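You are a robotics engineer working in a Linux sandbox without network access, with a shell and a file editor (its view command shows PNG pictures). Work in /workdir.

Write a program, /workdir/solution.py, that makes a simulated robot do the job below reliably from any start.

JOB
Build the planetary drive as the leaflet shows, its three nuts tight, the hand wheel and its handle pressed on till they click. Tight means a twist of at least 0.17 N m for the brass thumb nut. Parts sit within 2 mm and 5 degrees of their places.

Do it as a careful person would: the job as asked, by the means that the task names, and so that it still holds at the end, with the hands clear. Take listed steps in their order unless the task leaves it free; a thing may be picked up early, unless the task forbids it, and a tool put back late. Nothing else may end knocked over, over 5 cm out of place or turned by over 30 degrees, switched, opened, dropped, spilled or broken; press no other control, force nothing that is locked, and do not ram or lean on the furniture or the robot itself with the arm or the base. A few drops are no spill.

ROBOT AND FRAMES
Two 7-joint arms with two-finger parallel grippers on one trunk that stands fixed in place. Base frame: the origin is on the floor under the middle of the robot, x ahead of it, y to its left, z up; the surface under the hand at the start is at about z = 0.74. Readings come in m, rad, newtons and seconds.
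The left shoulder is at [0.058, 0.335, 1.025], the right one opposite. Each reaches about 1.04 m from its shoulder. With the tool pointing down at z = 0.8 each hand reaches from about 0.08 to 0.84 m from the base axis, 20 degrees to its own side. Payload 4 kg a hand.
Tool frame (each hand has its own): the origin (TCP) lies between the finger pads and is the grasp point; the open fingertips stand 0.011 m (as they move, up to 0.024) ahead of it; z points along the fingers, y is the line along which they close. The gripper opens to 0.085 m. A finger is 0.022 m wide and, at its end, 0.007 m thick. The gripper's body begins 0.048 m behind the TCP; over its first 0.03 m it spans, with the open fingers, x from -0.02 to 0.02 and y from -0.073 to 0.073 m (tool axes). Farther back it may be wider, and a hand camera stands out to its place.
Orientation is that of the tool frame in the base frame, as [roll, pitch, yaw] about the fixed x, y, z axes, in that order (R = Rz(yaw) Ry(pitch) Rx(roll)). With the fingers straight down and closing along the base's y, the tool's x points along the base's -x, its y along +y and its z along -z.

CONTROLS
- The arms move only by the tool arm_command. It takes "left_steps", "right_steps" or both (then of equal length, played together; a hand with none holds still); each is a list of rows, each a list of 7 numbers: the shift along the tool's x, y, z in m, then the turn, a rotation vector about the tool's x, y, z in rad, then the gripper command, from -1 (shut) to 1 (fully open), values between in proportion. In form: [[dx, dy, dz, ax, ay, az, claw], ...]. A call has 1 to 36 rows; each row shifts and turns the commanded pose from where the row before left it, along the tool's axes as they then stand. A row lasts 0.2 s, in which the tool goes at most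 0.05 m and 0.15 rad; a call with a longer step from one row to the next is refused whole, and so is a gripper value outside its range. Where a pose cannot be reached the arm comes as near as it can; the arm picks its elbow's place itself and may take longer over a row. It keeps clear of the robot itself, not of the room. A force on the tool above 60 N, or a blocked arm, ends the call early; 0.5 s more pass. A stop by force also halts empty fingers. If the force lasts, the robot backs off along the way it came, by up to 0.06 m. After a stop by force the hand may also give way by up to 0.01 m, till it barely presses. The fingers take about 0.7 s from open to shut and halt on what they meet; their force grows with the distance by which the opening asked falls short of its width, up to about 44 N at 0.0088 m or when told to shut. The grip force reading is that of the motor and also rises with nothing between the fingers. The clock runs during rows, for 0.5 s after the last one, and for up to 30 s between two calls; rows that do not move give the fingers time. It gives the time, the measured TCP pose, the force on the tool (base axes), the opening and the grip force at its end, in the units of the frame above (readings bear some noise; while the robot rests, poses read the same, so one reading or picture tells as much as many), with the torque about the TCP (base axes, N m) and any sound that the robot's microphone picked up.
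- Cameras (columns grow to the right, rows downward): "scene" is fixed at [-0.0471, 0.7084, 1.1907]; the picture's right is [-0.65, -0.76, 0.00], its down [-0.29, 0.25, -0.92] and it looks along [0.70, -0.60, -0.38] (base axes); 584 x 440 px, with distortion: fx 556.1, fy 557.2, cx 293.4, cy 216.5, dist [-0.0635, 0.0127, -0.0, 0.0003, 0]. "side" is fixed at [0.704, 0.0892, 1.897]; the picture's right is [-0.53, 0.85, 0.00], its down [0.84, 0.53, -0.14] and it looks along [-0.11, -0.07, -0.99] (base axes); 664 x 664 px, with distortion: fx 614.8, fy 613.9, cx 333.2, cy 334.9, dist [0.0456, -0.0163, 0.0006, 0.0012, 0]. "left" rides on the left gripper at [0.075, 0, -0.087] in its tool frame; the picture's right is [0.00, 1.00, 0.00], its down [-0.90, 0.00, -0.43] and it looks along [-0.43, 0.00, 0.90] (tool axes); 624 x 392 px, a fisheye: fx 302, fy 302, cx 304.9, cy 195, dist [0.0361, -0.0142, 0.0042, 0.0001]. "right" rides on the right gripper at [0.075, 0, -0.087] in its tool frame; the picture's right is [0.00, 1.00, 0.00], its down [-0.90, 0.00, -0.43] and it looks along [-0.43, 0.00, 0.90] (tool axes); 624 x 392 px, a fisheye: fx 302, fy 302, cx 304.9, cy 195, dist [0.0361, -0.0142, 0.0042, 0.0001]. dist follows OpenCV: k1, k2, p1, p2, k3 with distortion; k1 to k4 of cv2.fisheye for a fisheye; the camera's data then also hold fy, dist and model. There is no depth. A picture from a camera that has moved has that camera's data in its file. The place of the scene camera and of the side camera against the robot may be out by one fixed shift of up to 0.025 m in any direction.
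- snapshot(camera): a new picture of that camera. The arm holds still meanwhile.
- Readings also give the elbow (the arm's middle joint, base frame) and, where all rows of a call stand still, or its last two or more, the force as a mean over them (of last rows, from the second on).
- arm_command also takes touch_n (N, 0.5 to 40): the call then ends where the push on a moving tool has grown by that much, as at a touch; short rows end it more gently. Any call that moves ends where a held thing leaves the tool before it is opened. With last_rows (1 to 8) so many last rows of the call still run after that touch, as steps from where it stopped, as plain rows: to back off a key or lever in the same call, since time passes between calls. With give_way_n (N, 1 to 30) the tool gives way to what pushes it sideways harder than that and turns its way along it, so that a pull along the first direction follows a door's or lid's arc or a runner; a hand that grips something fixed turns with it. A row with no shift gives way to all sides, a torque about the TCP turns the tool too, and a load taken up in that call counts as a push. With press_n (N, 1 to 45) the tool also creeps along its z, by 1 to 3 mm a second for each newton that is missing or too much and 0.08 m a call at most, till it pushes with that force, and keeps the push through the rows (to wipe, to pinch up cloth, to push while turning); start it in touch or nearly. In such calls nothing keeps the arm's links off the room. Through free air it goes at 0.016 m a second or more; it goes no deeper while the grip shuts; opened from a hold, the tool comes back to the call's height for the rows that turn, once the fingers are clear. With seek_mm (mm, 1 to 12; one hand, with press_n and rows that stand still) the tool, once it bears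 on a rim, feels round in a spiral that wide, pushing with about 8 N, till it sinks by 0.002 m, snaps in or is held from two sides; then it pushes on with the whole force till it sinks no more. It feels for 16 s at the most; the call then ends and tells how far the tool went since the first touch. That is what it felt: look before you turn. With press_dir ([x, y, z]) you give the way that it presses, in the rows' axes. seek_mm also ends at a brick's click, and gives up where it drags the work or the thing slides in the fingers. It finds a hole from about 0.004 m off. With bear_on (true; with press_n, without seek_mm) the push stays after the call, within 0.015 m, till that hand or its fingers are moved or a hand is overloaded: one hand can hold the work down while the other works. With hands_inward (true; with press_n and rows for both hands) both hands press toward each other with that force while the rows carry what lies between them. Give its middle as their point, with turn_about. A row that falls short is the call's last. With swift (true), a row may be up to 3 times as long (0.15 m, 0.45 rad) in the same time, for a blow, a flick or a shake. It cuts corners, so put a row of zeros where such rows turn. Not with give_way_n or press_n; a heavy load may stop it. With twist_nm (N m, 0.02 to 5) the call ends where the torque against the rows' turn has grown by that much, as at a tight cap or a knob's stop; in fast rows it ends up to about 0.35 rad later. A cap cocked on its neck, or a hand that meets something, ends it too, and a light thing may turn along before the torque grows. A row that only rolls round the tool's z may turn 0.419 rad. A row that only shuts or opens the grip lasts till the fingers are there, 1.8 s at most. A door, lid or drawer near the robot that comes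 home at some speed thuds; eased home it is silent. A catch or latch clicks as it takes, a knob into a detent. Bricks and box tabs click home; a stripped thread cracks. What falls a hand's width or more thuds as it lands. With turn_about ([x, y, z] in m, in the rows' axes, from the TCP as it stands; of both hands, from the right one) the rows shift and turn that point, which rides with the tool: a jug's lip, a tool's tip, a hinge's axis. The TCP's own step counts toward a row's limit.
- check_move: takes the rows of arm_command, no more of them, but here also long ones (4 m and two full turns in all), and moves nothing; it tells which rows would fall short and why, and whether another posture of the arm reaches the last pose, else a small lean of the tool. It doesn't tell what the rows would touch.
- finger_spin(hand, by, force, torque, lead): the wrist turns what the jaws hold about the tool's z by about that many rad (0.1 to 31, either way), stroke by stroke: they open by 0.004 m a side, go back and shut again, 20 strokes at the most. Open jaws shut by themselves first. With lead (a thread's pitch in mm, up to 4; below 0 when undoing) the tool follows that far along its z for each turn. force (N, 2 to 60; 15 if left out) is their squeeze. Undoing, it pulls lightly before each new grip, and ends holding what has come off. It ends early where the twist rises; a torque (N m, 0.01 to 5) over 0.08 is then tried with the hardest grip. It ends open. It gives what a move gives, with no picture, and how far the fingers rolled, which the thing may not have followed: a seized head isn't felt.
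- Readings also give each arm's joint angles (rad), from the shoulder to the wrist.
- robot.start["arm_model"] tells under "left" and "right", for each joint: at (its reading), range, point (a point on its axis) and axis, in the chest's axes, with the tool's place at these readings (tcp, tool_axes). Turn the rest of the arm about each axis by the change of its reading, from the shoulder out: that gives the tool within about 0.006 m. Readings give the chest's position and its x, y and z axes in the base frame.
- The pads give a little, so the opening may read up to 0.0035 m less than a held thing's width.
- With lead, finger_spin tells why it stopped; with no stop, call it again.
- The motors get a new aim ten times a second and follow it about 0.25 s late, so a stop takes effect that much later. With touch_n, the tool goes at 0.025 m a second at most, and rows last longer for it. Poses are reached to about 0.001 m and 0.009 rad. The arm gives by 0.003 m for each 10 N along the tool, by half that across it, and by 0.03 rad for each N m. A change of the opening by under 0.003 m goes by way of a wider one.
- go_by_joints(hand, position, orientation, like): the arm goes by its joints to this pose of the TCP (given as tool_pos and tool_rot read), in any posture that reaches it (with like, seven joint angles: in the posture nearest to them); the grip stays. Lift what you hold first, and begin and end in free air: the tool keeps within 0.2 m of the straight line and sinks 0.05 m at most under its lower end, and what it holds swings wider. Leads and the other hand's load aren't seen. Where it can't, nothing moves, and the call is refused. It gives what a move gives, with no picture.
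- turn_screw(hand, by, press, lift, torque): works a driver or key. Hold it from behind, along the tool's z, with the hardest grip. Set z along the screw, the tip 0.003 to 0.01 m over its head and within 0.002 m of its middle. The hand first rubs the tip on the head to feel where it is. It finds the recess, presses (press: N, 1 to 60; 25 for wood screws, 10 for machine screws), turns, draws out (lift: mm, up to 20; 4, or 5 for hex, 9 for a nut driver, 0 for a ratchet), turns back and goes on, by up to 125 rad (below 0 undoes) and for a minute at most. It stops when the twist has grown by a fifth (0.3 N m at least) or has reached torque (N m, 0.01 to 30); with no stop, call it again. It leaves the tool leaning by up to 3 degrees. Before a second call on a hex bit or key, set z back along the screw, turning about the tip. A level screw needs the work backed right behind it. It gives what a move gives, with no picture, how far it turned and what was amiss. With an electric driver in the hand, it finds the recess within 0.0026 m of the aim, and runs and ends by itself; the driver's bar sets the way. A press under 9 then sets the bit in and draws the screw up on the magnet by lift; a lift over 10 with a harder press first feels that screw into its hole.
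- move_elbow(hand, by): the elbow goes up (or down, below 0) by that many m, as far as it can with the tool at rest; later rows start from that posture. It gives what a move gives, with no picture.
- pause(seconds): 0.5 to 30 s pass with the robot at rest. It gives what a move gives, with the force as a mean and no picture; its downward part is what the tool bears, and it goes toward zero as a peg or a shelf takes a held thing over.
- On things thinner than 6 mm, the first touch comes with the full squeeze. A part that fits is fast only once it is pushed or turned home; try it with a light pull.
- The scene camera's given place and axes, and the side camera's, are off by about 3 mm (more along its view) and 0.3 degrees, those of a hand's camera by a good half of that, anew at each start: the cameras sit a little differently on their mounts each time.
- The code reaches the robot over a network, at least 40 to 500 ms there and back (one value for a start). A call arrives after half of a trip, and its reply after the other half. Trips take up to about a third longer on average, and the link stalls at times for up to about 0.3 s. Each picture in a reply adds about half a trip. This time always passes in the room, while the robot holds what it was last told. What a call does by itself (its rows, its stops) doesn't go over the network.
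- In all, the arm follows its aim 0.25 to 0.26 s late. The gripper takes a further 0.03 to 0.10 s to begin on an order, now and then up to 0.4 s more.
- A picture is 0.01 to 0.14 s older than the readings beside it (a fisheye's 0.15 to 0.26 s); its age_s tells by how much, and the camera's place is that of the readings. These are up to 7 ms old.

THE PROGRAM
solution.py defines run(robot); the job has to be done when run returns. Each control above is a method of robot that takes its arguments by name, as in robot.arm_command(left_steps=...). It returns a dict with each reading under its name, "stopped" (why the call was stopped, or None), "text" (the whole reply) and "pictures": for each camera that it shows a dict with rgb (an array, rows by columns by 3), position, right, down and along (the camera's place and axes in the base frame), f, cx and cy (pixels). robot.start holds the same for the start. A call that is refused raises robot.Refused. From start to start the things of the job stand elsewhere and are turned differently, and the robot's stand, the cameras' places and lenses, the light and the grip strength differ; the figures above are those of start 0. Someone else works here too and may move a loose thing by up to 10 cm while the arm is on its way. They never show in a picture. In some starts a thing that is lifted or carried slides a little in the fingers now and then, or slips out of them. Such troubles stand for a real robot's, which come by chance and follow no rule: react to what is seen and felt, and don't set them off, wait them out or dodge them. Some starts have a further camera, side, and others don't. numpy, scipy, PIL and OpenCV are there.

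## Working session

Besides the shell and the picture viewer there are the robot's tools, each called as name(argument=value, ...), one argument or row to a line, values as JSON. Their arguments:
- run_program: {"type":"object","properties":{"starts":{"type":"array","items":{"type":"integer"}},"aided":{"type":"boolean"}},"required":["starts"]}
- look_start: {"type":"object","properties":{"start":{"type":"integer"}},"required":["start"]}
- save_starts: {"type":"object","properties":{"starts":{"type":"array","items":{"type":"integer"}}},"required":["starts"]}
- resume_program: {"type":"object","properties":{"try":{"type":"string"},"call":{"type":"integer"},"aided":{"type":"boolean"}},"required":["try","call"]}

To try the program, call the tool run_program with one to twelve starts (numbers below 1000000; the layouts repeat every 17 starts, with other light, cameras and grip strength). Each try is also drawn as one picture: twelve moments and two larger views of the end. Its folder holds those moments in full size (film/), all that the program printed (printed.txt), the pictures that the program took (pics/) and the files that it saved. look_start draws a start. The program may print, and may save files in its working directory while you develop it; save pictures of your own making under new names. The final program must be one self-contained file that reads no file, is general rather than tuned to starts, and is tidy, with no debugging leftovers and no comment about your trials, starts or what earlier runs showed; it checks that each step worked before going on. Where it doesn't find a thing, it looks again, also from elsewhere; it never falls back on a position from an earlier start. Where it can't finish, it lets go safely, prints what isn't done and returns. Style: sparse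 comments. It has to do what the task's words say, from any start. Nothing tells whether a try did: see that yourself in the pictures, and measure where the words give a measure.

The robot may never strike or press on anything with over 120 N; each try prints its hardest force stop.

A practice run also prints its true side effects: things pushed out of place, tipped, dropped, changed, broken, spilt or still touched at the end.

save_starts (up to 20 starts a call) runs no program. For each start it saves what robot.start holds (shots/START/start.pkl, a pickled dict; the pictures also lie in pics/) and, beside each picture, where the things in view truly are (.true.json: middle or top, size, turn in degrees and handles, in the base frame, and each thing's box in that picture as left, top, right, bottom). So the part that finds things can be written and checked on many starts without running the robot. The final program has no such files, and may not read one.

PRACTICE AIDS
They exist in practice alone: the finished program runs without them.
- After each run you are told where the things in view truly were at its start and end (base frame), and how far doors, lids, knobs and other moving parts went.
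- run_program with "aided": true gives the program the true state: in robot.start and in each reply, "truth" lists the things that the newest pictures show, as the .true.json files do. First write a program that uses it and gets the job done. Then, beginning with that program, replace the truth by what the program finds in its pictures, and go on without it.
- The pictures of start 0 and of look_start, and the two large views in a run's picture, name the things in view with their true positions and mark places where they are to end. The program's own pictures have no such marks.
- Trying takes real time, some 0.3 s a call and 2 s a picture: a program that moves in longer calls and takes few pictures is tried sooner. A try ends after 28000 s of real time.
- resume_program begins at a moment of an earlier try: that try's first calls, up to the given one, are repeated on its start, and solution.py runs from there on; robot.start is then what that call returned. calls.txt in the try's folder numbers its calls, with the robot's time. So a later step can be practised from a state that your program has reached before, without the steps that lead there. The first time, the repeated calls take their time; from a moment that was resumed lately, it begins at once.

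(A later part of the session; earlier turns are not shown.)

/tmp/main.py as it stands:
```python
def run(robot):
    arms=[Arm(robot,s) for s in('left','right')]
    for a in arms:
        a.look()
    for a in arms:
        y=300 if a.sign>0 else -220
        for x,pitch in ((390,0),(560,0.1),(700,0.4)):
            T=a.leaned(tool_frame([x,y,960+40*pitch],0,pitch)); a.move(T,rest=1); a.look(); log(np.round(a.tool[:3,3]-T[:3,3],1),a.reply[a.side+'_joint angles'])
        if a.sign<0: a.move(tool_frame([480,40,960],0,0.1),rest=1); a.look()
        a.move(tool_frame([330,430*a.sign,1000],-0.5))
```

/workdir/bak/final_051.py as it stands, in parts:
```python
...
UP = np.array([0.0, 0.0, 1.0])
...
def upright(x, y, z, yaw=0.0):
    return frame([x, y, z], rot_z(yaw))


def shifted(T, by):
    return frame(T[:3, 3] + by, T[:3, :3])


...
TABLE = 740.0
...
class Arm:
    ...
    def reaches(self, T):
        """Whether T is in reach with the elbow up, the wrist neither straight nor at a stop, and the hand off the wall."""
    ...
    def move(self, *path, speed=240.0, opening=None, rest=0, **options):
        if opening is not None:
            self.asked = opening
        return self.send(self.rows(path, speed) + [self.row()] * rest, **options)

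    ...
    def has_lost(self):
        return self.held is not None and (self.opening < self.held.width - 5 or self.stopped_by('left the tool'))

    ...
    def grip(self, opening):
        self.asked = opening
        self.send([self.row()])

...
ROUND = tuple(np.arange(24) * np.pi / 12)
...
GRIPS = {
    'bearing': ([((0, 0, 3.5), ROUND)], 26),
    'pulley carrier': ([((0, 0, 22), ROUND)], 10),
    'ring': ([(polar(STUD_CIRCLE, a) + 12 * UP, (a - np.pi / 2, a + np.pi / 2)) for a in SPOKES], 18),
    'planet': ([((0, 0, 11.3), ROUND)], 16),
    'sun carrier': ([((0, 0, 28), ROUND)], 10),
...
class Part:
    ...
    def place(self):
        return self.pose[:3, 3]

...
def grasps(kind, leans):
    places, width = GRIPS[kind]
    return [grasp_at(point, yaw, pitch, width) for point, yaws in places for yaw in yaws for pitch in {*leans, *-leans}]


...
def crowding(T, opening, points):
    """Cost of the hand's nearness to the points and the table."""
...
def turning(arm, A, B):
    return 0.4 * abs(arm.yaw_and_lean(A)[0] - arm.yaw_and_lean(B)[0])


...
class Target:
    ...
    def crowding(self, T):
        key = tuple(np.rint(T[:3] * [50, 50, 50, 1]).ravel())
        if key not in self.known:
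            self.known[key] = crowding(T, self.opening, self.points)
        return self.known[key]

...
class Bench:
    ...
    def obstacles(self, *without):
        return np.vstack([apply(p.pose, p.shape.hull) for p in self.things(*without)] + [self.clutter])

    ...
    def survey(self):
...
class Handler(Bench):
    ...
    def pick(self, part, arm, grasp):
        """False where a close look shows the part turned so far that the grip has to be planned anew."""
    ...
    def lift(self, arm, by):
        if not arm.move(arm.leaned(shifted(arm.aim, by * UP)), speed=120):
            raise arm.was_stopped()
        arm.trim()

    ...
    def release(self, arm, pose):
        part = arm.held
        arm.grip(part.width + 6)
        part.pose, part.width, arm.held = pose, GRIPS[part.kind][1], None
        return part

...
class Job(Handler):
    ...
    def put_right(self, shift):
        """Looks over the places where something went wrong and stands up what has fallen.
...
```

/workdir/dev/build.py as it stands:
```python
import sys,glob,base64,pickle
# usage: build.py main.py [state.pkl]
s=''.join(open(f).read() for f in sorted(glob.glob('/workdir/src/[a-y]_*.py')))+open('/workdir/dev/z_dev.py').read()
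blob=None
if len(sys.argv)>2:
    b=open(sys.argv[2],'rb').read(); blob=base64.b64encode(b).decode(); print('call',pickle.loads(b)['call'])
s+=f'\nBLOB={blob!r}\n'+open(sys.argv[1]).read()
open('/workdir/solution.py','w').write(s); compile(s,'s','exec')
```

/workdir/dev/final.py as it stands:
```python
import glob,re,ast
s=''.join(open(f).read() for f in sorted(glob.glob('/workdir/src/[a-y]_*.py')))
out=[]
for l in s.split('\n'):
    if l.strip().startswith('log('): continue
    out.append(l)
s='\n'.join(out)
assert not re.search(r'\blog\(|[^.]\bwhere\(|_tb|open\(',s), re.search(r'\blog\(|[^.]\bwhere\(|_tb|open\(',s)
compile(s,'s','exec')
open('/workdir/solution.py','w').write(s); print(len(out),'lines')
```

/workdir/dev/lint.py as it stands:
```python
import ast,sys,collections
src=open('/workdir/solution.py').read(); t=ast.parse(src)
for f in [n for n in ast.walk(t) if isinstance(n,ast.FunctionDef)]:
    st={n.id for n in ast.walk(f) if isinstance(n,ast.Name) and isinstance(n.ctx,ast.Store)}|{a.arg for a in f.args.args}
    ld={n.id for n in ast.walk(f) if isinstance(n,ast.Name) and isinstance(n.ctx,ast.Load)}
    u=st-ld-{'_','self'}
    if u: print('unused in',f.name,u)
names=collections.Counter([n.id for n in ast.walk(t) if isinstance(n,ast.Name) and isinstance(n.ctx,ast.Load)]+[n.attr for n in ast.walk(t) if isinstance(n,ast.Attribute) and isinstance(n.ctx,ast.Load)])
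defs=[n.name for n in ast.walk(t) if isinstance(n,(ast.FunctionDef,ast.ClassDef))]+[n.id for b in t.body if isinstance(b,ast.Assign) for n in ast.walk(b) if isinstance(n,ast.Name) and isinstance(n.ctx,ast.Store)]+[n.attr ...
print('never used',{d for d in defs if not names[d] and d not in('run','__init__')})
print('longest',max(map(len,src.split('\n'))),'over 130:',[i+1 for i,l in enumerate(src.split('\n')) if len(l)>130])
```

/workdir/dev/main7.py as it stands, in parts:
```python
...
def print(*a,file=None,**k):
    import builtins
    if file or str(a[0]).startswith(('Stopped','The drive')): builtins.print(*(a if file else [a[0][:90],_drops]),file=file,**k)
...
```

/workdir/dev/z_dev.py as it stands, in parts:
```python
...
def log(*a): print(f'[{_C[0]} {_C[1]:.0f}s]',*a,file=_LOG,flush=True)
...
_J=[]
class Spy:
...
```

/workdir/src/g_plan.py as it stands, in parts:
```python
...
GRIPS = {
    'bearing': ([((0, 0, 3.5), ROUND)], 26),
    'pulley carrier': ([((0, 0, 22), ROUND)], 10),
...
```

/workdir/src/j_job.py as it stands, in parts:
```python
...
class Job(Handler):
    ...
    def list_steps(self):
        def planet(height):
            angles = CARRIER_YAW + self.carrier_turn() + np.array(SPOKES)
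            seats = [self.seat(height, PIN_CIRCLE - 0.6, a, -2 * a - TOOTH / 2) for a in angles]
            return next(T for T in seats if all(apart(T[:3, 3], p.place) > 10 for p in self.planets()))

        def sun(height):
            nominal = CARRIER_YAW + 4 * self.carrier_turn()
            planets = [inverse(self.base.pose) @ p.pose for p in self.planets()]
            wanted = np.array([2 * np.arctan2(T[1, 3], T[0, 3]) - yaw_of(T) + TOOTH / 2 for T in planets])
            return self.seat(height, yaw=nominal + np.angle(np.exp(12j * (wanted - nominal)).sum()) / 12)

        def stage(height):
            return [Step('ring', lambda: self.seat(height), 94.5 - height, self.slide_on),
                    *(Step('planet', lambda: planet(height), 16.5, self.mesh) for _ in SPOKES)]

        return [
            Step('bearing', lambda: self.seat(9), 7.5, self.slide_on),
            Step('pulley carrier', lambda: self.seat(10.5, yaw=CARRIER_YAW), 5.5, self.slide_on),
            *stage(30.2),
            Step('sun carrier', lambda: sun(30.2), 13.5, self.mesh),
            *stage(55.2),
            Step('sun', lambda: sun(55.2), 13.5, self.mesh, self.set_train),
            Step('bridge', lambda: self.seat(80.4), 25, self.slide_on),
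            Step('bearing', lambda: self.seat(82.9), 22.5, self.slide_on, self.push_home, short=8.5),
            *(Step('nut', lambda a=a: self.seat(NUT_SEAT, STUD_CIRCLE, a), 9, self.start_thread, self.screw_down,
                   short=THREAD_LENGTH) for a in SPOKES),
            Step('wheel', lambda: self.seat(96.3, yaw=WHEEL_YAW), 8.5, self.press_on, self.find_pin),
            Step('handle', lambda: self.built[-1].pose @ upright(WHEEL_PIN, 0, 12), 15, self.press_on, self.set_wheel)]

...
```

resume_program(
  try="052_start314",
  call=385,
  aided=true,
)

```text
start 314: the program ran to its end; ended at 651 s after 3 calls; force stops 0; side effects: drive bearing0 is still touched; picture: runs/053_start314/film.png
truly, at the start (base frame, m): ball bearing middle [0.584, -0.332, 0.744], turned 16.0 degrees; ball bearing middle [0.574, -0.069, 0.744], turned -28.0 degrees; pulley carrier middle [0.61, 0.496, 0.758], turned 173.0 degrees; sun carrier middle [0.795, 0.051, 0.761], turned 167.0 degrees; ring gear middle [0.586, 0.323, 0.752], turned 22.0 degrees; planet gear middle [0.764, -0.144, 0.749], turned 136.0 degrees; planet gear middle [0.46, -0.035, 0.749], turned -169.0 degrees; planet gear middle [0.915, -0.234, 0.749], turned 58.0 degrees; ring gear middle [0.771, 0.356, 0.752], turned 73.0 degrees; planet gear middle [0.425, -0.183, 0.749], turned 59.0 degrees; planet gear middle [0.848, 0.235, 0.749], turned -159.0 degrees; planet gear middle [0.771, -0.041, 0.749], turned 120.0 degrees; sun gear middle [0.659, -0.284, 0.765], turned 158.0 degrees; bearing bridge middle [0.84, 0.52, 0.746], turned -172.0 degrees; brass thumb nut middle [0.453, -0.118, 0.747], turned -3.0 degrees; brass thumb nut middle [0.564, 0.07, 0.747], turned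 153.0 degrees
truly, at the end (base frame, m): ball bearing middle [0.588, -0.333, 0.744], turned 17.0 degrees; ball bearing middle [0.665, 0.14, 0.753], turned -45.0 degrees; pulley carrier middle [0.668, 0.147, 0.769], turned 150.0 degrees; sun carrier middle [0.668, 0.148, 0.791], turned 150.0 degrees; ring gear middle [0.66, 0.147, 0.783], turned 30.0 degrees; planet gear middle [0.68, 0.167, 0.804], turned 162.0 degrees; planet gear middle [0.679, 0.167, 0.779], turned 102.0 degrees; planet gear middle [0.679, 0.115, 0.804], turned 72.0 degrees; ring gear middle [0.661, 0.147, 0.808], turned 30.0 degrees; planet gear middle [0.635, 0.14, 0.779], turned 46.0 degrees; planet gear middle [0.679, 0.115, 0.779], turned -109.0 degrees; planet gear middle [0.635, 0.141, 0.804], turned -132.0 degrees; sun gear middle [0.664, 0.141, 0.82], turned 149.0 degrees; bearing bridge middle [0.658, 0.127, 0.827], turned 150.0 degrees; brass thumb nut middle [0.453, -0.118, 0.747], turned -3.0 degrees; brass thumb nut middle [0.564, 0.07, 0.747], turned 153.0 degrees
start pos [ 587.3 -329.3  769.7] rot [-3.135  0.209  1.834] F [-0.1, 0.2, -0.2] w 0.0356 G 0.0 stopped None
    [] [-0.375, 1.061, -0.922, 1.574, 1.148, 1.14, 0.901]
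[{'name': 'ball bearing', 'centre': [0.588, -0.333, 0.744], 'size': [0.026, 0.026, 0.008], 'yaw': 17.0, 'tilt': 0, 'foot_top_z': [0.74, 0.748]}, {'name': 'ball bearing', 'centre': [0.665, 0.14, 0.753], 'size': [0.026, 0.026, 0.008], 'yaw': -45.0, 'tilt': 0, 'foot_top_z': [0.749, 0.757]}]
shut pos [ 587.6 -329.4  769.5] rot [-3.137  0.209  1.835] F [0.6, 0.6, 0.1] w 0.026 G 38.0 stopped None
    [] [-0.375, 1.061, -0.92, 1.574, 1.15, 1.138, 0.899]
[{'name': 'ball bearing', 'centre': [0.588, -0.333, 0.744], 'size': [0.026, 0.026, 0.008], 'yaw': 17.0, 'tilt': 0, 'foot_top_z': [0.74, 0.748]}, {'name': 'ball bearing', 'centre': [0.665, 0.14, 0.753], 'size': [0.026, 0.026, 0.008], 'yaw': -45.0, 'tilt': 0, 'foot_top_z': [0.749, 0.757]}]
```

```bash
cd /workdir; head -3 solution.py; cp solution.py dev/probe.py; cp bak/final_051.py solution.py; cmp solution.py runs/052_start314/solution.py && echo "restored: identical to the tested program"; awk '$1>=355 && $1<=406' runs/052_start314/calls.txt | tr '\n' ';'; echo; cat runs/052_start314/printed.txt; ls runs/053_start314/pics
```

```text
import numpy as np
def show(tag, r):
    print(tag, 'pos', np.round(np.array(r['right_tool_pos'])*1000,1), 'rot', np.round(r['right_tool_rot'],3), 'F', r['right_force'], 'w', r['right_grip_width'], 'G', r['right_grip_force'], 'stopped', r.get('stopped'))
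restored: identical to the tested program
355 599.4 s snapshot;356 601.4 s arm_command;357 602.4 s arm_command;358 604.3 s arm_command;359 606.1 s arm_command;360 608.3 s arm_command;361 610.4 s arm_command;362 610.6 s snapshot;363 615.3 s arm_command;364 617.4 s arm_command;365 620.1 s arm_command;366 620.3 s snapshot;367 622.1 s arm_command;368 623.1 s arm_command;369 624.4 s arm_command;370 625.7 s arm_command;371 626.9 s arm_command;372 628.0 s arm_command;373 629.8 s arm_command;374 630.0 s snapshot;375 633.5 s arm_command;376 633.7 s snapshot;377 637.2 s arm_command;378 637.5 s snapshot;379 640.9 s arm_command;380 641.4 s snapshot;381 645.0 s arm_command;382 645.2 s snapshot;383 646.9 s arm_command;384 647.9 s arm_command;385 649.0 s arm_command;386 650.4 s arm_command;387 651.5 s arm_command;388 652.6 s arm_command;389 656.1 s arm_command;390 656.3 s snapshot;391 659.8 s arm_command;392 660.0 s snapshot;393 663.5 s arm_command;394 663.7 s snapshot;395 667.2 s arm_command;396 667.4 s snapshot;397 669.5 s arm_command;398 670.8 s arm_command;399 671.1 s snapshot;400 672.4 s arm_command;401 673.3 s arm_command;402 674.3 s arm_command;403 675.5 s arm_command;404 676.7 s arm_command;405 677.9 s arm_command;406 683.7 s arm_command;
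ring: the left hand was stopped: stopped in row 8 (left hand): the held thing left the tool; the commanded pose is now the measured one
planet: the right hand was stopped: stopped in row 12 (right hand): the held thing left the tool; the commanded pose is now the measured one
bearing: the bearing is not between the fingers
bearing: the right hand was stopped: stopped in row 2 (right hand): the held thing left the tool; the commanded pose is now the measured one
bearing: the bearing is not between the fingers
bearing: the right hand was stopped: stopped in row 2 (right hand): the held thing left the tool; the commanded pose is now the measured one
The drive is built.
432_right.json
432_right.png
435_right.json
435_right.png
```

```bash
cd /workdir; cat > solution.py <<'E'
import numpy as np
def run(robot):
    r = robot.start
    print({k: r[k] for k in r if k.startswith('right_') or k in ('stopped', 'time')})
    print([l for l in r['text'].splitlines() if l.startswith(('heard', 'stopped'))])
    r = robot.snapshot(camera='right')
    print(r['right_grip_width'], r['right_grip_force'], [t for t in r.get('truth', []) if 'bearing' in str(t)][:1])
E
```

```text
(no output)
```

resume_program(
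  try="052_start314",
  call=386,
  aided=true,
)

```text
start 314: the program crashed; ended at 651 s after 1 calls; force stops 0; side effects: drive bearing0 is still touched; picture: runs/054_start314/film.png
truly, at the start (base frame, m): ball bearing middle [0.584, -0.332, 0.744], turned 16.0 degrees; ball bearing middle [0.574, -0.069, 0.744], turned -28.0 degrees; pulley carrier middle [0.61, 0.496, 0.758], turned 173.0 degrees; sun carrier middle [0.795, 0.051, 0.761], turned 167.0 degrees; ring gear middle [0.586, 0.323, 0.752], turned 22.0 degrees; planet gear middle [0.764, -0.144, 0.749], turned 136.0 degrees; planet gear middle [0.46, -0.035, 0.749], turned -169.0 degrees; planet gear middle [0.915, -0.234, 0.749], turned 58.0 degrees; ring gear middle [0.771, 0.356, 0.752], turned 73.0 degrees; planet gear middle [0.425, -0.183, 0.749], turned 59.0 degrees; planet gear middle [0.848, 0.235, 0.749], turned -159.0 degrees; planet gear middle [0.771, -0.041, 0.749], turned 120.0 degrees; sun gear middle [0.659, -0.284, 0.765], turned 158.0 degrees; bearing bridge middle [0.84, 0.52, 0.746], turned -172.0 degrees; brass thumb nut middle [0.453, -0.118, 0.747], turned -3.0 degrees; brass thumb nut middle [0.564, 0.07, 0.747], turned 153.0 degrees
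truly, at the end (base frame, m): ball bearing middle [0.59, -0.335, 0.744], turned 10.0 degrees; pulley carrier middle [0.668, 0.147, 0.769], turned 150.0 degrees; sun carrier middle [0.668, 0.148, 0.791], turned 150.0 degrees; ring gear middle [0.66, 0.147, 0.783], turned 30.0 degrees; planet gear middle [0.68, 0.167, 0.804], turned 162.0 degrees; planet gear middle [0.679, 0.167, 0.779], turned 102.0 degrees; planet gear middle [0.679, 0.115, 0.804], turned 72.0 degrees; ring gear middle [0.661, 0.147, 0.808], turned 30.0 degrees; planet gear middle [0.635, 0.14, 0.779], turned 46.0 degrees; planet gear middle [0.679, 0.115, 0.779], turned -109.0 degrees; planet gear middle [0.635, 0.141, 0.804], turned -132.0 degrees; sun gear middle [0.664, 0.141, 0.82], turned 149.0 degrees; bearing bridge middle [0.658, 0.127, 0.827], turned 150.0 degrees; brass thumb nut middle [0.453, -0.118, 0.747], turned -3.0 degrees; brass thumb nut middle [0.564, 0.07, 0.747], turned 153.0 degrees; brass thumb nut middle [0.686, -0.196, 0.747], turned -112.0 degrees
{'stopped': None, 'time': 650.4, 'right_tool_pos': [0.5886, -0.3281, 0.7734], 'right_tool_rot': [-3.14, 0.208, 1.834], 'right_force': [0.2, 2.5, 6.3], 'right_mean force': [-0.28, 0.88, 4.02], 'right_ft_torque': [0.07, 0.02, 0.0], 'right_grip_width': 0.0004, 'right_grip_force': 27.8, 'right_joint angles': [-0.377, 1.056, -0.925, 1.573, 1.145, 1.141, 0.904], 'right_elbow': [0.3938, -0.4719, 1.2368]}
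[]
Traceback (most recent call last):
  File "solution.py", line 7, in run
    print(r['right_grip_width'], r['right_grip_force'], [t for t in r.get('truth', []) if 'bearing' in str(t)][:1])
          ~^^^^^^^^^^^^^^^^^^^^
KeyError: 'right_grip_width'
```

```bash
cd /workdir; cp bak/final_051.py solution.py; ls runs/054_start314/pics; sed -n 1,60p src/f_arm.py | grep -n -A14 "def read"; grep -n -A10 "def row(" src/f_arm.py
```

```text
434_right.json
434_right.png
51:    def read(self, reply):
52-        self.reply = reply
53-        self.tool = frame(1000 * np.array(reply[self.side + '_tool_pos']),
54-                          Rotation.from_euler('xyz', reply[self.side + '_tool_rot']).as_matrix())
55-        self.opening = 1000 * reply[self.side + '_grip_width']
56-        self.squeeze = reply[self.side + '_grip_force']
57-        return reply
58-
59-    def bearing(self, position):
60-        return np.arctan2(position[1] - self.shoulder[1], position[0] - self.shoulder[0])
118:    def row(self, step=np.eye(4)):
119-        return [*map(float, step[:3, 3] / 1000), *map(float, rotvec(step[:3, :3])), self.asked / 42.5 - 1]
120-
121-    def rows(self, path, speed, start=None):
122-        rows, at = [], self.aim if start is None else start
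123-        poses = [T for A, B in zip((at, *path), path) for T in self.between(A, B, 0.05 * speed, 0.0365)]
124-        for T, following in zip(poses, poses[1:] + [None]):
125-            step = None if following is None else inverse(at) @ following
126-            if step is None or np.linalg.norm(step[:3, 3]) > 0.205 * speed or np.linalg.norm(rotvec(step[:3, :3])) > 0.148:
127-                rows.append(self.row(inverse(at) @ T))
128-                at = T
```

```bash
cd /workdir; grep -n -E "'base'|'bearing'|'bridge'" -A3 src/c_parts.py | head -50; sed -n 1,30p src/c_parts.py; sed -n 140,215p src/g_plan.py
```

```text
39:        'base': Shape([(circle(73.9), 0, 7.8), (circle(7), 7.8, 9), (circle(4.5), 9, 16.3)]
40-                      + [(circle(8.85, s), 7.8, 30.4) for s in studs] + [(circle(2.8, s), 30.4, 94) for s in studs],
41-                      lines=[(circle(4, -s), 7.8) for s in studs], spacing=1.5),
42:        'bearing': Shape([(circle(12.9), 0, 7.8)], [(circle(5.2), 0, 7.8)], [(circle(10.9), 7.8), (circle(6.9), 7.8)]),
43-        'pulley carrier': Shape([(circle(19.7), 0, 14)] + carrier(18.8), [(circle(13.4), 0, 6.5)]),
44-        'ring': Shape([(circle(55), 0, 10)] + [(circle(8.9, s), 0, 24.6) for s in studs],
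45-                      [(ring_gaps, 0, 10)] + [(circle(3.35, s), 0, 24.6) for s in studs], spacing=1.3),
--
49:        'bridge': Shape([(circle(18.75), 0, 6.9)] + [(bar(0, STUD_CIRCLE, 6.85, a), 0, 6.9) for a in SPOKES]
50-                        + [(bar(20.4, 43.3, 4.7, a), 6.9, 12.7) for a in SPOKES]
51-                        + [(circle(9.85, s), 0, 6.9) for s in studs],
52-                        [(circle(13.7), 2.5, 6.9), (circle(6.7), 0, 2.5)] + [(circle(3.7, s), 0, 6.9) for s in studs],
STUD_CIRCLE, PIN_CIRCLE, WHEEL_PIN = 62.0, 30.0, 17.9
SPOKES = (0.0, THIRD, 2 * THIRD)
GEAR = toothed(12, [(12.0, 1.9), (14.0, 1.7), (15.6, 0.9), (17.0, 0.3)])
DISC = toothed(18, [(25.0, 3.5), (25.7, 2.3), (27.0, 1.2)], 0.04), 0, 12
PIN = circle(3.6, (WHEEL_PIN, 0)), 12, 26.2


def carrier(plate):
    solids = [(circle(13), plate - 4.8, plate), (circle(4.7), plate, plate + 13.5)]
    for a in SPOKES:
        at = polar(PIN_CIRCLE, a)
        solids += [(bar(0, PIN_CIRCLE, 8, a), plate - 4.8, plate), (circle(8, at), plate - 4.8, plate),
                   (circle(3.9, at), plate, plate + 16.5)]
    return solids


class Sheet:
    """The A3 leaflet and the room behind it; its frame lies in the middle of its foot, x up the page."""
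    radius, grain = 365.0, 6.0

    def __init__(self):
        self.rim, self.along = (np.c_[a, np.zeros(len(a))] for a in resample(bar(0, 297, 210, 0), 4))
        self.hull = self.skin = np.mgrid[0:300:6, -210:211:6, 0:1].reshape(3, -1).T

    def holds(self, p):
        return (p[..., 0] > 0) & (p[..., 0] < 297) & (np.abs(p[..., 1]) < 210) & (p[..., 2] < 0)

    def hides(self, points, eye):
        return self.holds(points)

        if cost >= best[0]:
            break
        cost += extra(option, best[0] - cost)
        if cost < best[0]:
            best = cost, option
    return best


class Target:
    """Equally good poses for a part, each to be reached from `rise` above and with room to turn it by `turn`.

    A part tips more easily about the fingers' closing line than across it, so that line had best run along `across`."""

    def __init__(self, width, goals, rise, points, turn=0.0, across=np.zeros(3)):
        self.across = across
        self.opening, self.goals, self.rise, self.known = width + 6, goals, rise, {}
        self.turned = upright(0, 0, 0, -turn)
        self.points = points[np.linalg.norm(points[:, :2] - goals[0][:2, 3], axis=1) < 300]

    def crowding(self, T):
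        key = tuple(np.rint(T[:3] * [50, 50, 50, 1]).ravel())
            self.known[key] = crowding(T, self.opening, self.points)

    def best(self, arm, grasp, start):
        """(cost, goal) for a hand that comes from `start` and has the part in this grasp."""
        options = [(turning(arm, start, goal @ grasp) + 3 * (self.across @ goal[:3, :3] @ grasp[:3, 0]) ** 2, goal)
                   for goal in self.goals
                   if arm.stretch(shifted(goal @ grasp, self.rise * UP)) <= REACH + 2
                   and arm.reaches(goal @ grasp) and arm.reaches(goal @ self.turned @ grasp)]
        return cheapest(options, lambda goal, _: self.crowding(goal @ grasp))


def best_grasp(arms, part, leans, points, onward):
    """The (cost, (arm, grasp)) for taking a part; onward(arm, grasp) is the cost of what follows."""
    own = part.shape.hull[::2]
    points = points[np.linalg.norm(points[:, :2] - part.place[:2], axis=1) < 330]
    options = [(leaning(H) + turning(arm, arm.aim, part.pose @ H) + penalty, (arm, H))
               for H in grasps(part.kind, leans) for arm, penalty in arms if arm.reaches(part.pose @ H)]

    def extra(option, budget):
        arm, H = option
        cost = onward(arm, H)
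        if cost >= budget or clearance(H, part.width + SPARE, own) < 0.3:
            return np.inf
        return cost + crowding(part.pose @ H, part.width + SPARE, points)

    return cheapest(options, extra)


def righting(part):
    """The waist grips, each dearer the further from upright it leaves the part."""
    for cost, T, width in waist_grips(part):
        hold = inverse(T) @ part.pose
        needed = upright_pitch(hold)
        pitch = np.clip(needed, -1.0, 0.73)
        yield cost + 3 * pitch ** 2 + 20 * abs(needed - pitch) + 30 * hold[1, 2] ** 2, T, width


def best_rescue(arms, part, grips, points):
    """The best (arm, tool pose, width, shift to come from) of these grips on a fallen part, or None."""
    points = points[np.linalg.norm(points[:, :2] - part.place[:2], axis=1) < 400]
    close = np.vstack([points[np.linalg.norm(points - part.middle, axis=1) < part.shape.radius + 45],
                       apply(part.pose, part.shape.skin)])
    options = [(cost + penalty + dearer, (arm, T, width, 26 * way))
               for cost, T, width in grips if clearance(T, width + SPARE, close) > 0.7
               for arm, penalty in arms if arm.reaches(T) for way, dearer in ((UP, 0), (-T[:3, 2], 0.5))]
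    everything = np.vstack([points, close])

    def extra(option, budget):
        arm, T, width, lead = option
        cost = turning(arm, arm.aim, T) + crowding(T, width + SPARE, points) + 3 * (arm.stretch(shifted(T, 80 * UP)) > REACH)
        way = (0 * lead, lead / 4, lead / 2, lead, lead + 15 * UP)
        if cost >= budget or any(clearance(shifted(T, by), width + SPARE, everything) < 0.7 for by in way):
            return np.inf
```

```bash
cd /workdir; cat > dev/main13.py <<'E'
# does the bearing stay in a leaning grip, by fingertip level (run aided)
def run(robot):
    job=Job(Spy(robot)); _J.append(job); job.survey()
    count={}
    for n in range(7):
        for level in (4.5,3.5,2.5):
            GRIPS['bearing']=([((0,0,level),ROUND)],26)
            try:
                job.put_right(0)
                part=min([p for p in job.loose if p.kind=='bearing'],key=lambda p:p.place[1])
                arm=job.arms[1]
                H=min((H for H in grasps('bearing',np.radians([12])) if arm.reaches(part.pose@H) and crowding(part.pose@H,35,job.obstacles(part))<1),key=lambda H:turning(arm,arm.aim,part.pose@H))
                job.pick(part,arm,H)
                pose=arm.tool@arm.hold
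                arm.move(shifted(arm.aim,-UP*(pose[2,3]-TABLE+0.5)),touch_n=3)
                ok=not arm.has_lost()
                job.release(arm,upright(*pose[:2,3],TABLE)); job.lift(arm,30)
            except Trouble as t:
                ok=False; log('TROUBLE',t); arm.held=None; arm.grip(40); job.lift(arm,30)
            count.setdefault(level,[]).append(int(ok))
    print(count)
E
python dev/build.py dev/main13.py
```

```text
(no output)
```

run_program(
  starts=[314,195],
  aided=true,
)

```text
start 314: the program ran to its end; ended at 344 s after 250 calls; force stops 0; side effects: none; picture: runs/055_start314/film.png
truly, at the start (base frame, m): ball bearing middle [0.584, -0.332, 0.744], turned 16.0 degrees; ball bearing middle [0.574, -0.069, 0.744], turned -28.0 degrees; pulley carrier middle [0.61, 0.496, 0.758], turned 173.0 degrees; sun carrier middle [0.795, 0.051, 0.761], turned 167.0 degrees; ring gear middle [0.586, 0.323, 0.752], turned 22.0 degrees; planet gear middle [0.764, -0.144, 0.749], turned 136.0 degrees; planet gear middle [0.46, -0.035, 0.749], turned -169.0 degrees; planet gear middle [0.915, -0.234, 0.749], turned 58.0 degrees; ring gear middle [0.771, 0.356, 0.752], turned 73.0 degrees; planet gear middle [0.425, -0.183, 0.749], turned 59.0 degrees; planet gear middle [0.848, 0.235, 0.749], turned -159.0 degrees; planet gear middle [0.771, -0.041, 0.749], turned 120.0 degrees; sun gear middle [0.659, -0.284, 0.765], turned 158.0 degrees; bearing bridge middle [0.84, 0.52, 0.746], turned -172.0 degrees; brass thumb nut middle [0.453, -0.118, 0.747], turned -3.0 degrees; brass thumb nut middle [0.564, 0.07, 0.747], turned 153.0 degrees
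truly, at the end (base frame, m): ball bearing middle [0.599, -0.33, 0.744], turned 25.0 degrees; ball bearing middle [0.574, -0.069, 0.744], turned -28.0 degrees; pulley carrier middle [0.61, 0.496, 0.758], turned 173.0 degrees; sun carrier middle [0.795, 0.051, 0.761], turned 167.0 degrees; ring gear middle [0.586, 0.323, 0.752], turned 22.0 degrees; planet gear middle [0.764, -0.144, 0.749], turned 136.0 degrees; planet gear middle [0.46, -0.035, 0.749], turned -169.0 degrees; planet gear middle [0.915, -0.234, 0.749], turned 58.0 degrees; ring gear middle [0.771, 0.356, 0.752], turned 73.0 degrees; planet gear middle [0.425, -0.183, 0.749], turned 59.0 degrees; planet gear middle [0.848, 0.235, 0.749], turned -159.0 degrees; planet gear middle [0.771, -0.041, 0.749], turned 120.0 degrees; sun gear middle [0.659, -0.284, 0.765], turned 158.0 degrees; bearing bridge middle [0.84, 0.52, 0.746], turned -172.0 degrees; brass thumb nut middle [0.453, -0.118, 0.747], turned -3.0 degrees; brass thumb nut middle [0.564, 0.07, 0.747], turned 153.0 degrees
{4.5: [1, 0, 1, 1, 1, 1, 1], 3.5: [1, 1, 1, 1, 1, 1, 0], 2.5: [1, 1, 1, 1, 1, 0, 1]}

start 195: the program crashed; ended at 205 s after 148 calls; force stops 0; side effects: none; picture: runs/055_start195/film.png
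truly, at the start (base frame, m): ball bearing middle [0.584, -0.332, 0.744], turned 16.0 degrees; ball bearing middle [0.574, -0.069, 0.744], turned -28.0 degrees; pulley carrier middle [0.61, 0.496, 0.758], turned 173.0 degrees; sun carrier middle [0.795, 0.051, 0.761], turned 167.0 degrees; ring gear middle [0.586, 0.323, 0.752], turned 22.0 degrees; planet gear middle [0.764, -0.144, 0.749], turned 136.0 degrees; planet gear middle [0.46, -0.035, 0.749], turned -169.0 degrees; planet gear middle [0.915, -0.234, 0.749], turned 58.0 degrees; ring gear middle [0.771, 0.356, 0.752], turned 73.0 degrees; planet gear middle [0.425, -0.183, 0.749], turned 59.0 degrees; planet gear middle [0.848, 0.235, 0.749], turned -159.0 degrees; planet gear middle [0.771, -0.041, 0.749], turned 120.0 degrees; sun gear middle [0.659, -0.284, 0.765], turned 158.0 degrees; bearing bridge middle [0.84, 0.52, 0.746], turned -172.0 degrees; brass thumb nut middle [0.453, -0.118, 0.747], turned -3.0 degrees; brass thumb nut middle [0.564, 0.07, 0.747], turned 153.0 degrees
truly, at the end (base frame, m): ball bearing middle [0.575, -0.35, 0.744], turned 0.0 degrees; ball bearing middle [0.574, -0.069, 0.744], turned -28.0 degrees; pulley carrier middle [0.61, 0.496, 0.758], turned 173.0 degrees; sun carrier middle [0.795, 0.051, 0.761], turned 167.0 degrees; ring gear middle [0.586, 0.323, 0.752], turned 22.0 degrees; planet gear middle [0.764, -0.144, 0.749], turned 136.0 degrees; planet gear middle [0.46, -0.035, 0.749], turned -169.0 degrees; planet gear middle [0.915, -0.234, 0.749], turned 58.0 degrees; ring gear middle [0.771, 0.356, 0.752], turned 73.0 degrees; planet gear middle [0.425, -0.183, 0.749], turned 59.0 degrees; planet gear middle [0.848, 0.235, 0.749], turned -159.0 degrees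; planet gear middle [0.771, -0.041, 0.749], turned 120.0 degrees; sun gear middle [0.659, -0.284, 0.765], turned 158.0 degrees; bearing bridge middle [0.84, 0.52, 0.746], turned -172.0 degrees; brass thumb nut middle [0.453, -0.118, 0.747], turned -3.0 degrees; brass thumb nut middle [0.564, 0.07, 0.747], turned 153.0 degrees
Traceback (most recent call last):
  File "solution.py", line 2254, in run
    H=min((H for H in grasps('bearing',np.radians([12])) if arm.reaches(part.pose@H) and crowding(part.pose@H,35,job.obstacles(part))<1),key=lambda H:turning(arm,arm.aim,part.pose@H))
ValueError: min() iterable argument is empty
```

```bash
cd /workdir; cp bak/final_051.py solution.py; for d in runs/055_*; do echo $d; grep -E "gripped|TROUBLE" $d/log.txt | cut -c1-110 | head -34; done
```

```text
runs/055_start195
[51 94s]   gripped 0.0 err [1.3 0.8 3.3] F [-0.5  0.6  0.9] G 22.2
[51 94s] TROUBLE the bearing is not between the fingers
[59 103s]   gripped 0.0 err [0.1 0.4 4.4] F [-0.9  0.2  7.9] G 24.2
[59 103s] TROUBLE the bearing is not between the fingers
[68 113s]   gripped 25.1 err [-0.3 -0.5 -0.1] F [0.7 0.2 0.3] G 30.4
[80 127s]   gripped 24.7 err [-0.9 -0.5  0.2] F [ 0.2  0.2 -0.1] G 30.6
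[92 141s]   gripped 25.0 err [-0.1 -0.3 -0.7] F [-0.2  0.7  0.8] G 31.0
[104 154s]   gripped 25.3 err [0.9 0.2 0.8] F [0.2 0.9 0.4] G 31.0
[114 165s]   gripped 25.0 err [ 0.   0.3 -0.7] F [-0.3  0.1 -0.2] G 30.9
[124 177s]   gripped 25.3 err [-0.1  1.   0.6] F [-0.3  0.6 -0.3] G 30.7
[134 188s]   gripped 25.1 err [0.4 2.  0.9] F [0.7 0.  0.8] G 30.7
[144 200s]   gripped 25.1 err [-0.  -0.7 -0.2] F [0.8 0.3 0.1] G 30.8
runs/055_start314
[47 87s]   gripped 25.3 err [-0.9 -0.5 -0.2] F [-0.5  0.5  1.6] G 37.8
[57 100s]   gripped 25.8 err [0.2 0.1 0.3] F [ 0.5 -1.6  0.9] G 38.0
[67 112s]   gripped 26.0 err [-0.4  0.5  0.6] F [0.7 0.4 0.2] G 37.7
[78 126s]   gripped 0.0 err [1.4 1.5 3.3] F [-0.1  2.6  6.7] G 28.3
[78 126s] TROUBLE the bearing is not between the fingers
[86 136s]   gripped 26.1 err [-0.3  0.3 -0.6] F [0.3 0.5 0.2] G 38.1
[96 149s]   gripped 26.1 err [ 0.4 -0.4 -0.7] F [-0.2 -0.5  0.2] G 37.8
[106 162s]   gripped 25.9 err [ 0.5  0.2 -0.4] F [-0.4 -1.6  0.2] G 38.0
[116 175s]   gripped 26.0 err [ 0.4 -1.4 -0.6] F [ 0.3 -0.9  0.9] G 37.6
[126 187s]   gripped 25.4 err [-1.2  0.1  0.1] F [-0.8 -0.5  0.5] G 37.6
[137 201s]   gripped 24.7 err [0.9 0.3 0.2] F [ 0.5 -0.6 -0.8] G 37.8
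[147 214s]   gripped 25.3 err [-0.1 -0.4  0.7] F [-0.9  0.5  0.2] G 37.6
[157 226s]   gripped 25.1 err [0.8 0.4 1.4] F [ 0.6 -0.9  2.1] G 38.0
[167 238s]   gripped 25.1 err [-0.2  0.8 -0.5] F [ 0.3 -0.1 -0.8] G 37.7
[177 252s]   gripped 25.3 err [ 0.5 -1.   0.8] F [-0.5  0.7  0.1] G 38.1
[187 264s]   gripped 25.1 err [ 0.4 -1.  -0.7] F [0.1 0.6 0.9] G 38.1
[197 277s]   gripped 25.0 err [0.1 1.1 0.1] F [-0.2 -0.4  1.4] G 37.9
[207 290s]   gripped 25.3 err [-0.3 -0.1  1.1] F [ 0.1  0.  -0.2] G 37.1
[218 304s]   gripped 25.3 err [ 0.2 -0.7  0.9] F [-0.3  0.3  1.1] G 38.0
[228 316s]   gripped 25.6 err [-0.1 -0.1 -0.9] F [-0.2  0.   1.1] G 38.3
[238 329s]   gripped 0.0 err [-0.2  0.3  4.4] F [-0.4 -0.5  0.8] G 27.4
[238 329s] TROUBLE the bearing is not between the fingers
[246 339s]   gripped 25.6 err [-0.7  0.5  0.5] F [-0.4 -0.5  0. ] G 37.8
```

```bash
cd /workdir; sed -i "s/'bearing': (\[((0, 0, 3.5), ROUND)\], 26)/'bearing': ([((0, 0, 2.5), ROUND)], 26)/" src/g_plan.py; sed -i "s/self.push_home, short=8.5)/self.push_home, short=9.5)/" src/j_job.py; python dev/final.py; python dev/lint.py; diff solution.py bak/final_051.py; cp solution.py bak/final_056.py; cp -r src bak/src_056
```

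```text
2155 lines
unused in hides {'eye'}
unused in edges {'eye'}
never used set()
longest 129 over 130: []
1077c1077
<     'bearing': ([((0, 0, 2.5), ROUND)], 26),
---
>     'bearing': ([((0, 0, 3.5), ROUND)], 26),
1781c1781
<             Step('bearing', lambda: self.seat(82.9), 22.5, self.slide_on, self.push_home, short=9.5),
---
>             Step('bearing', lambda: self.seat(82.9), 22.5, self.slide_on, self.push_home, short=8.5),
```

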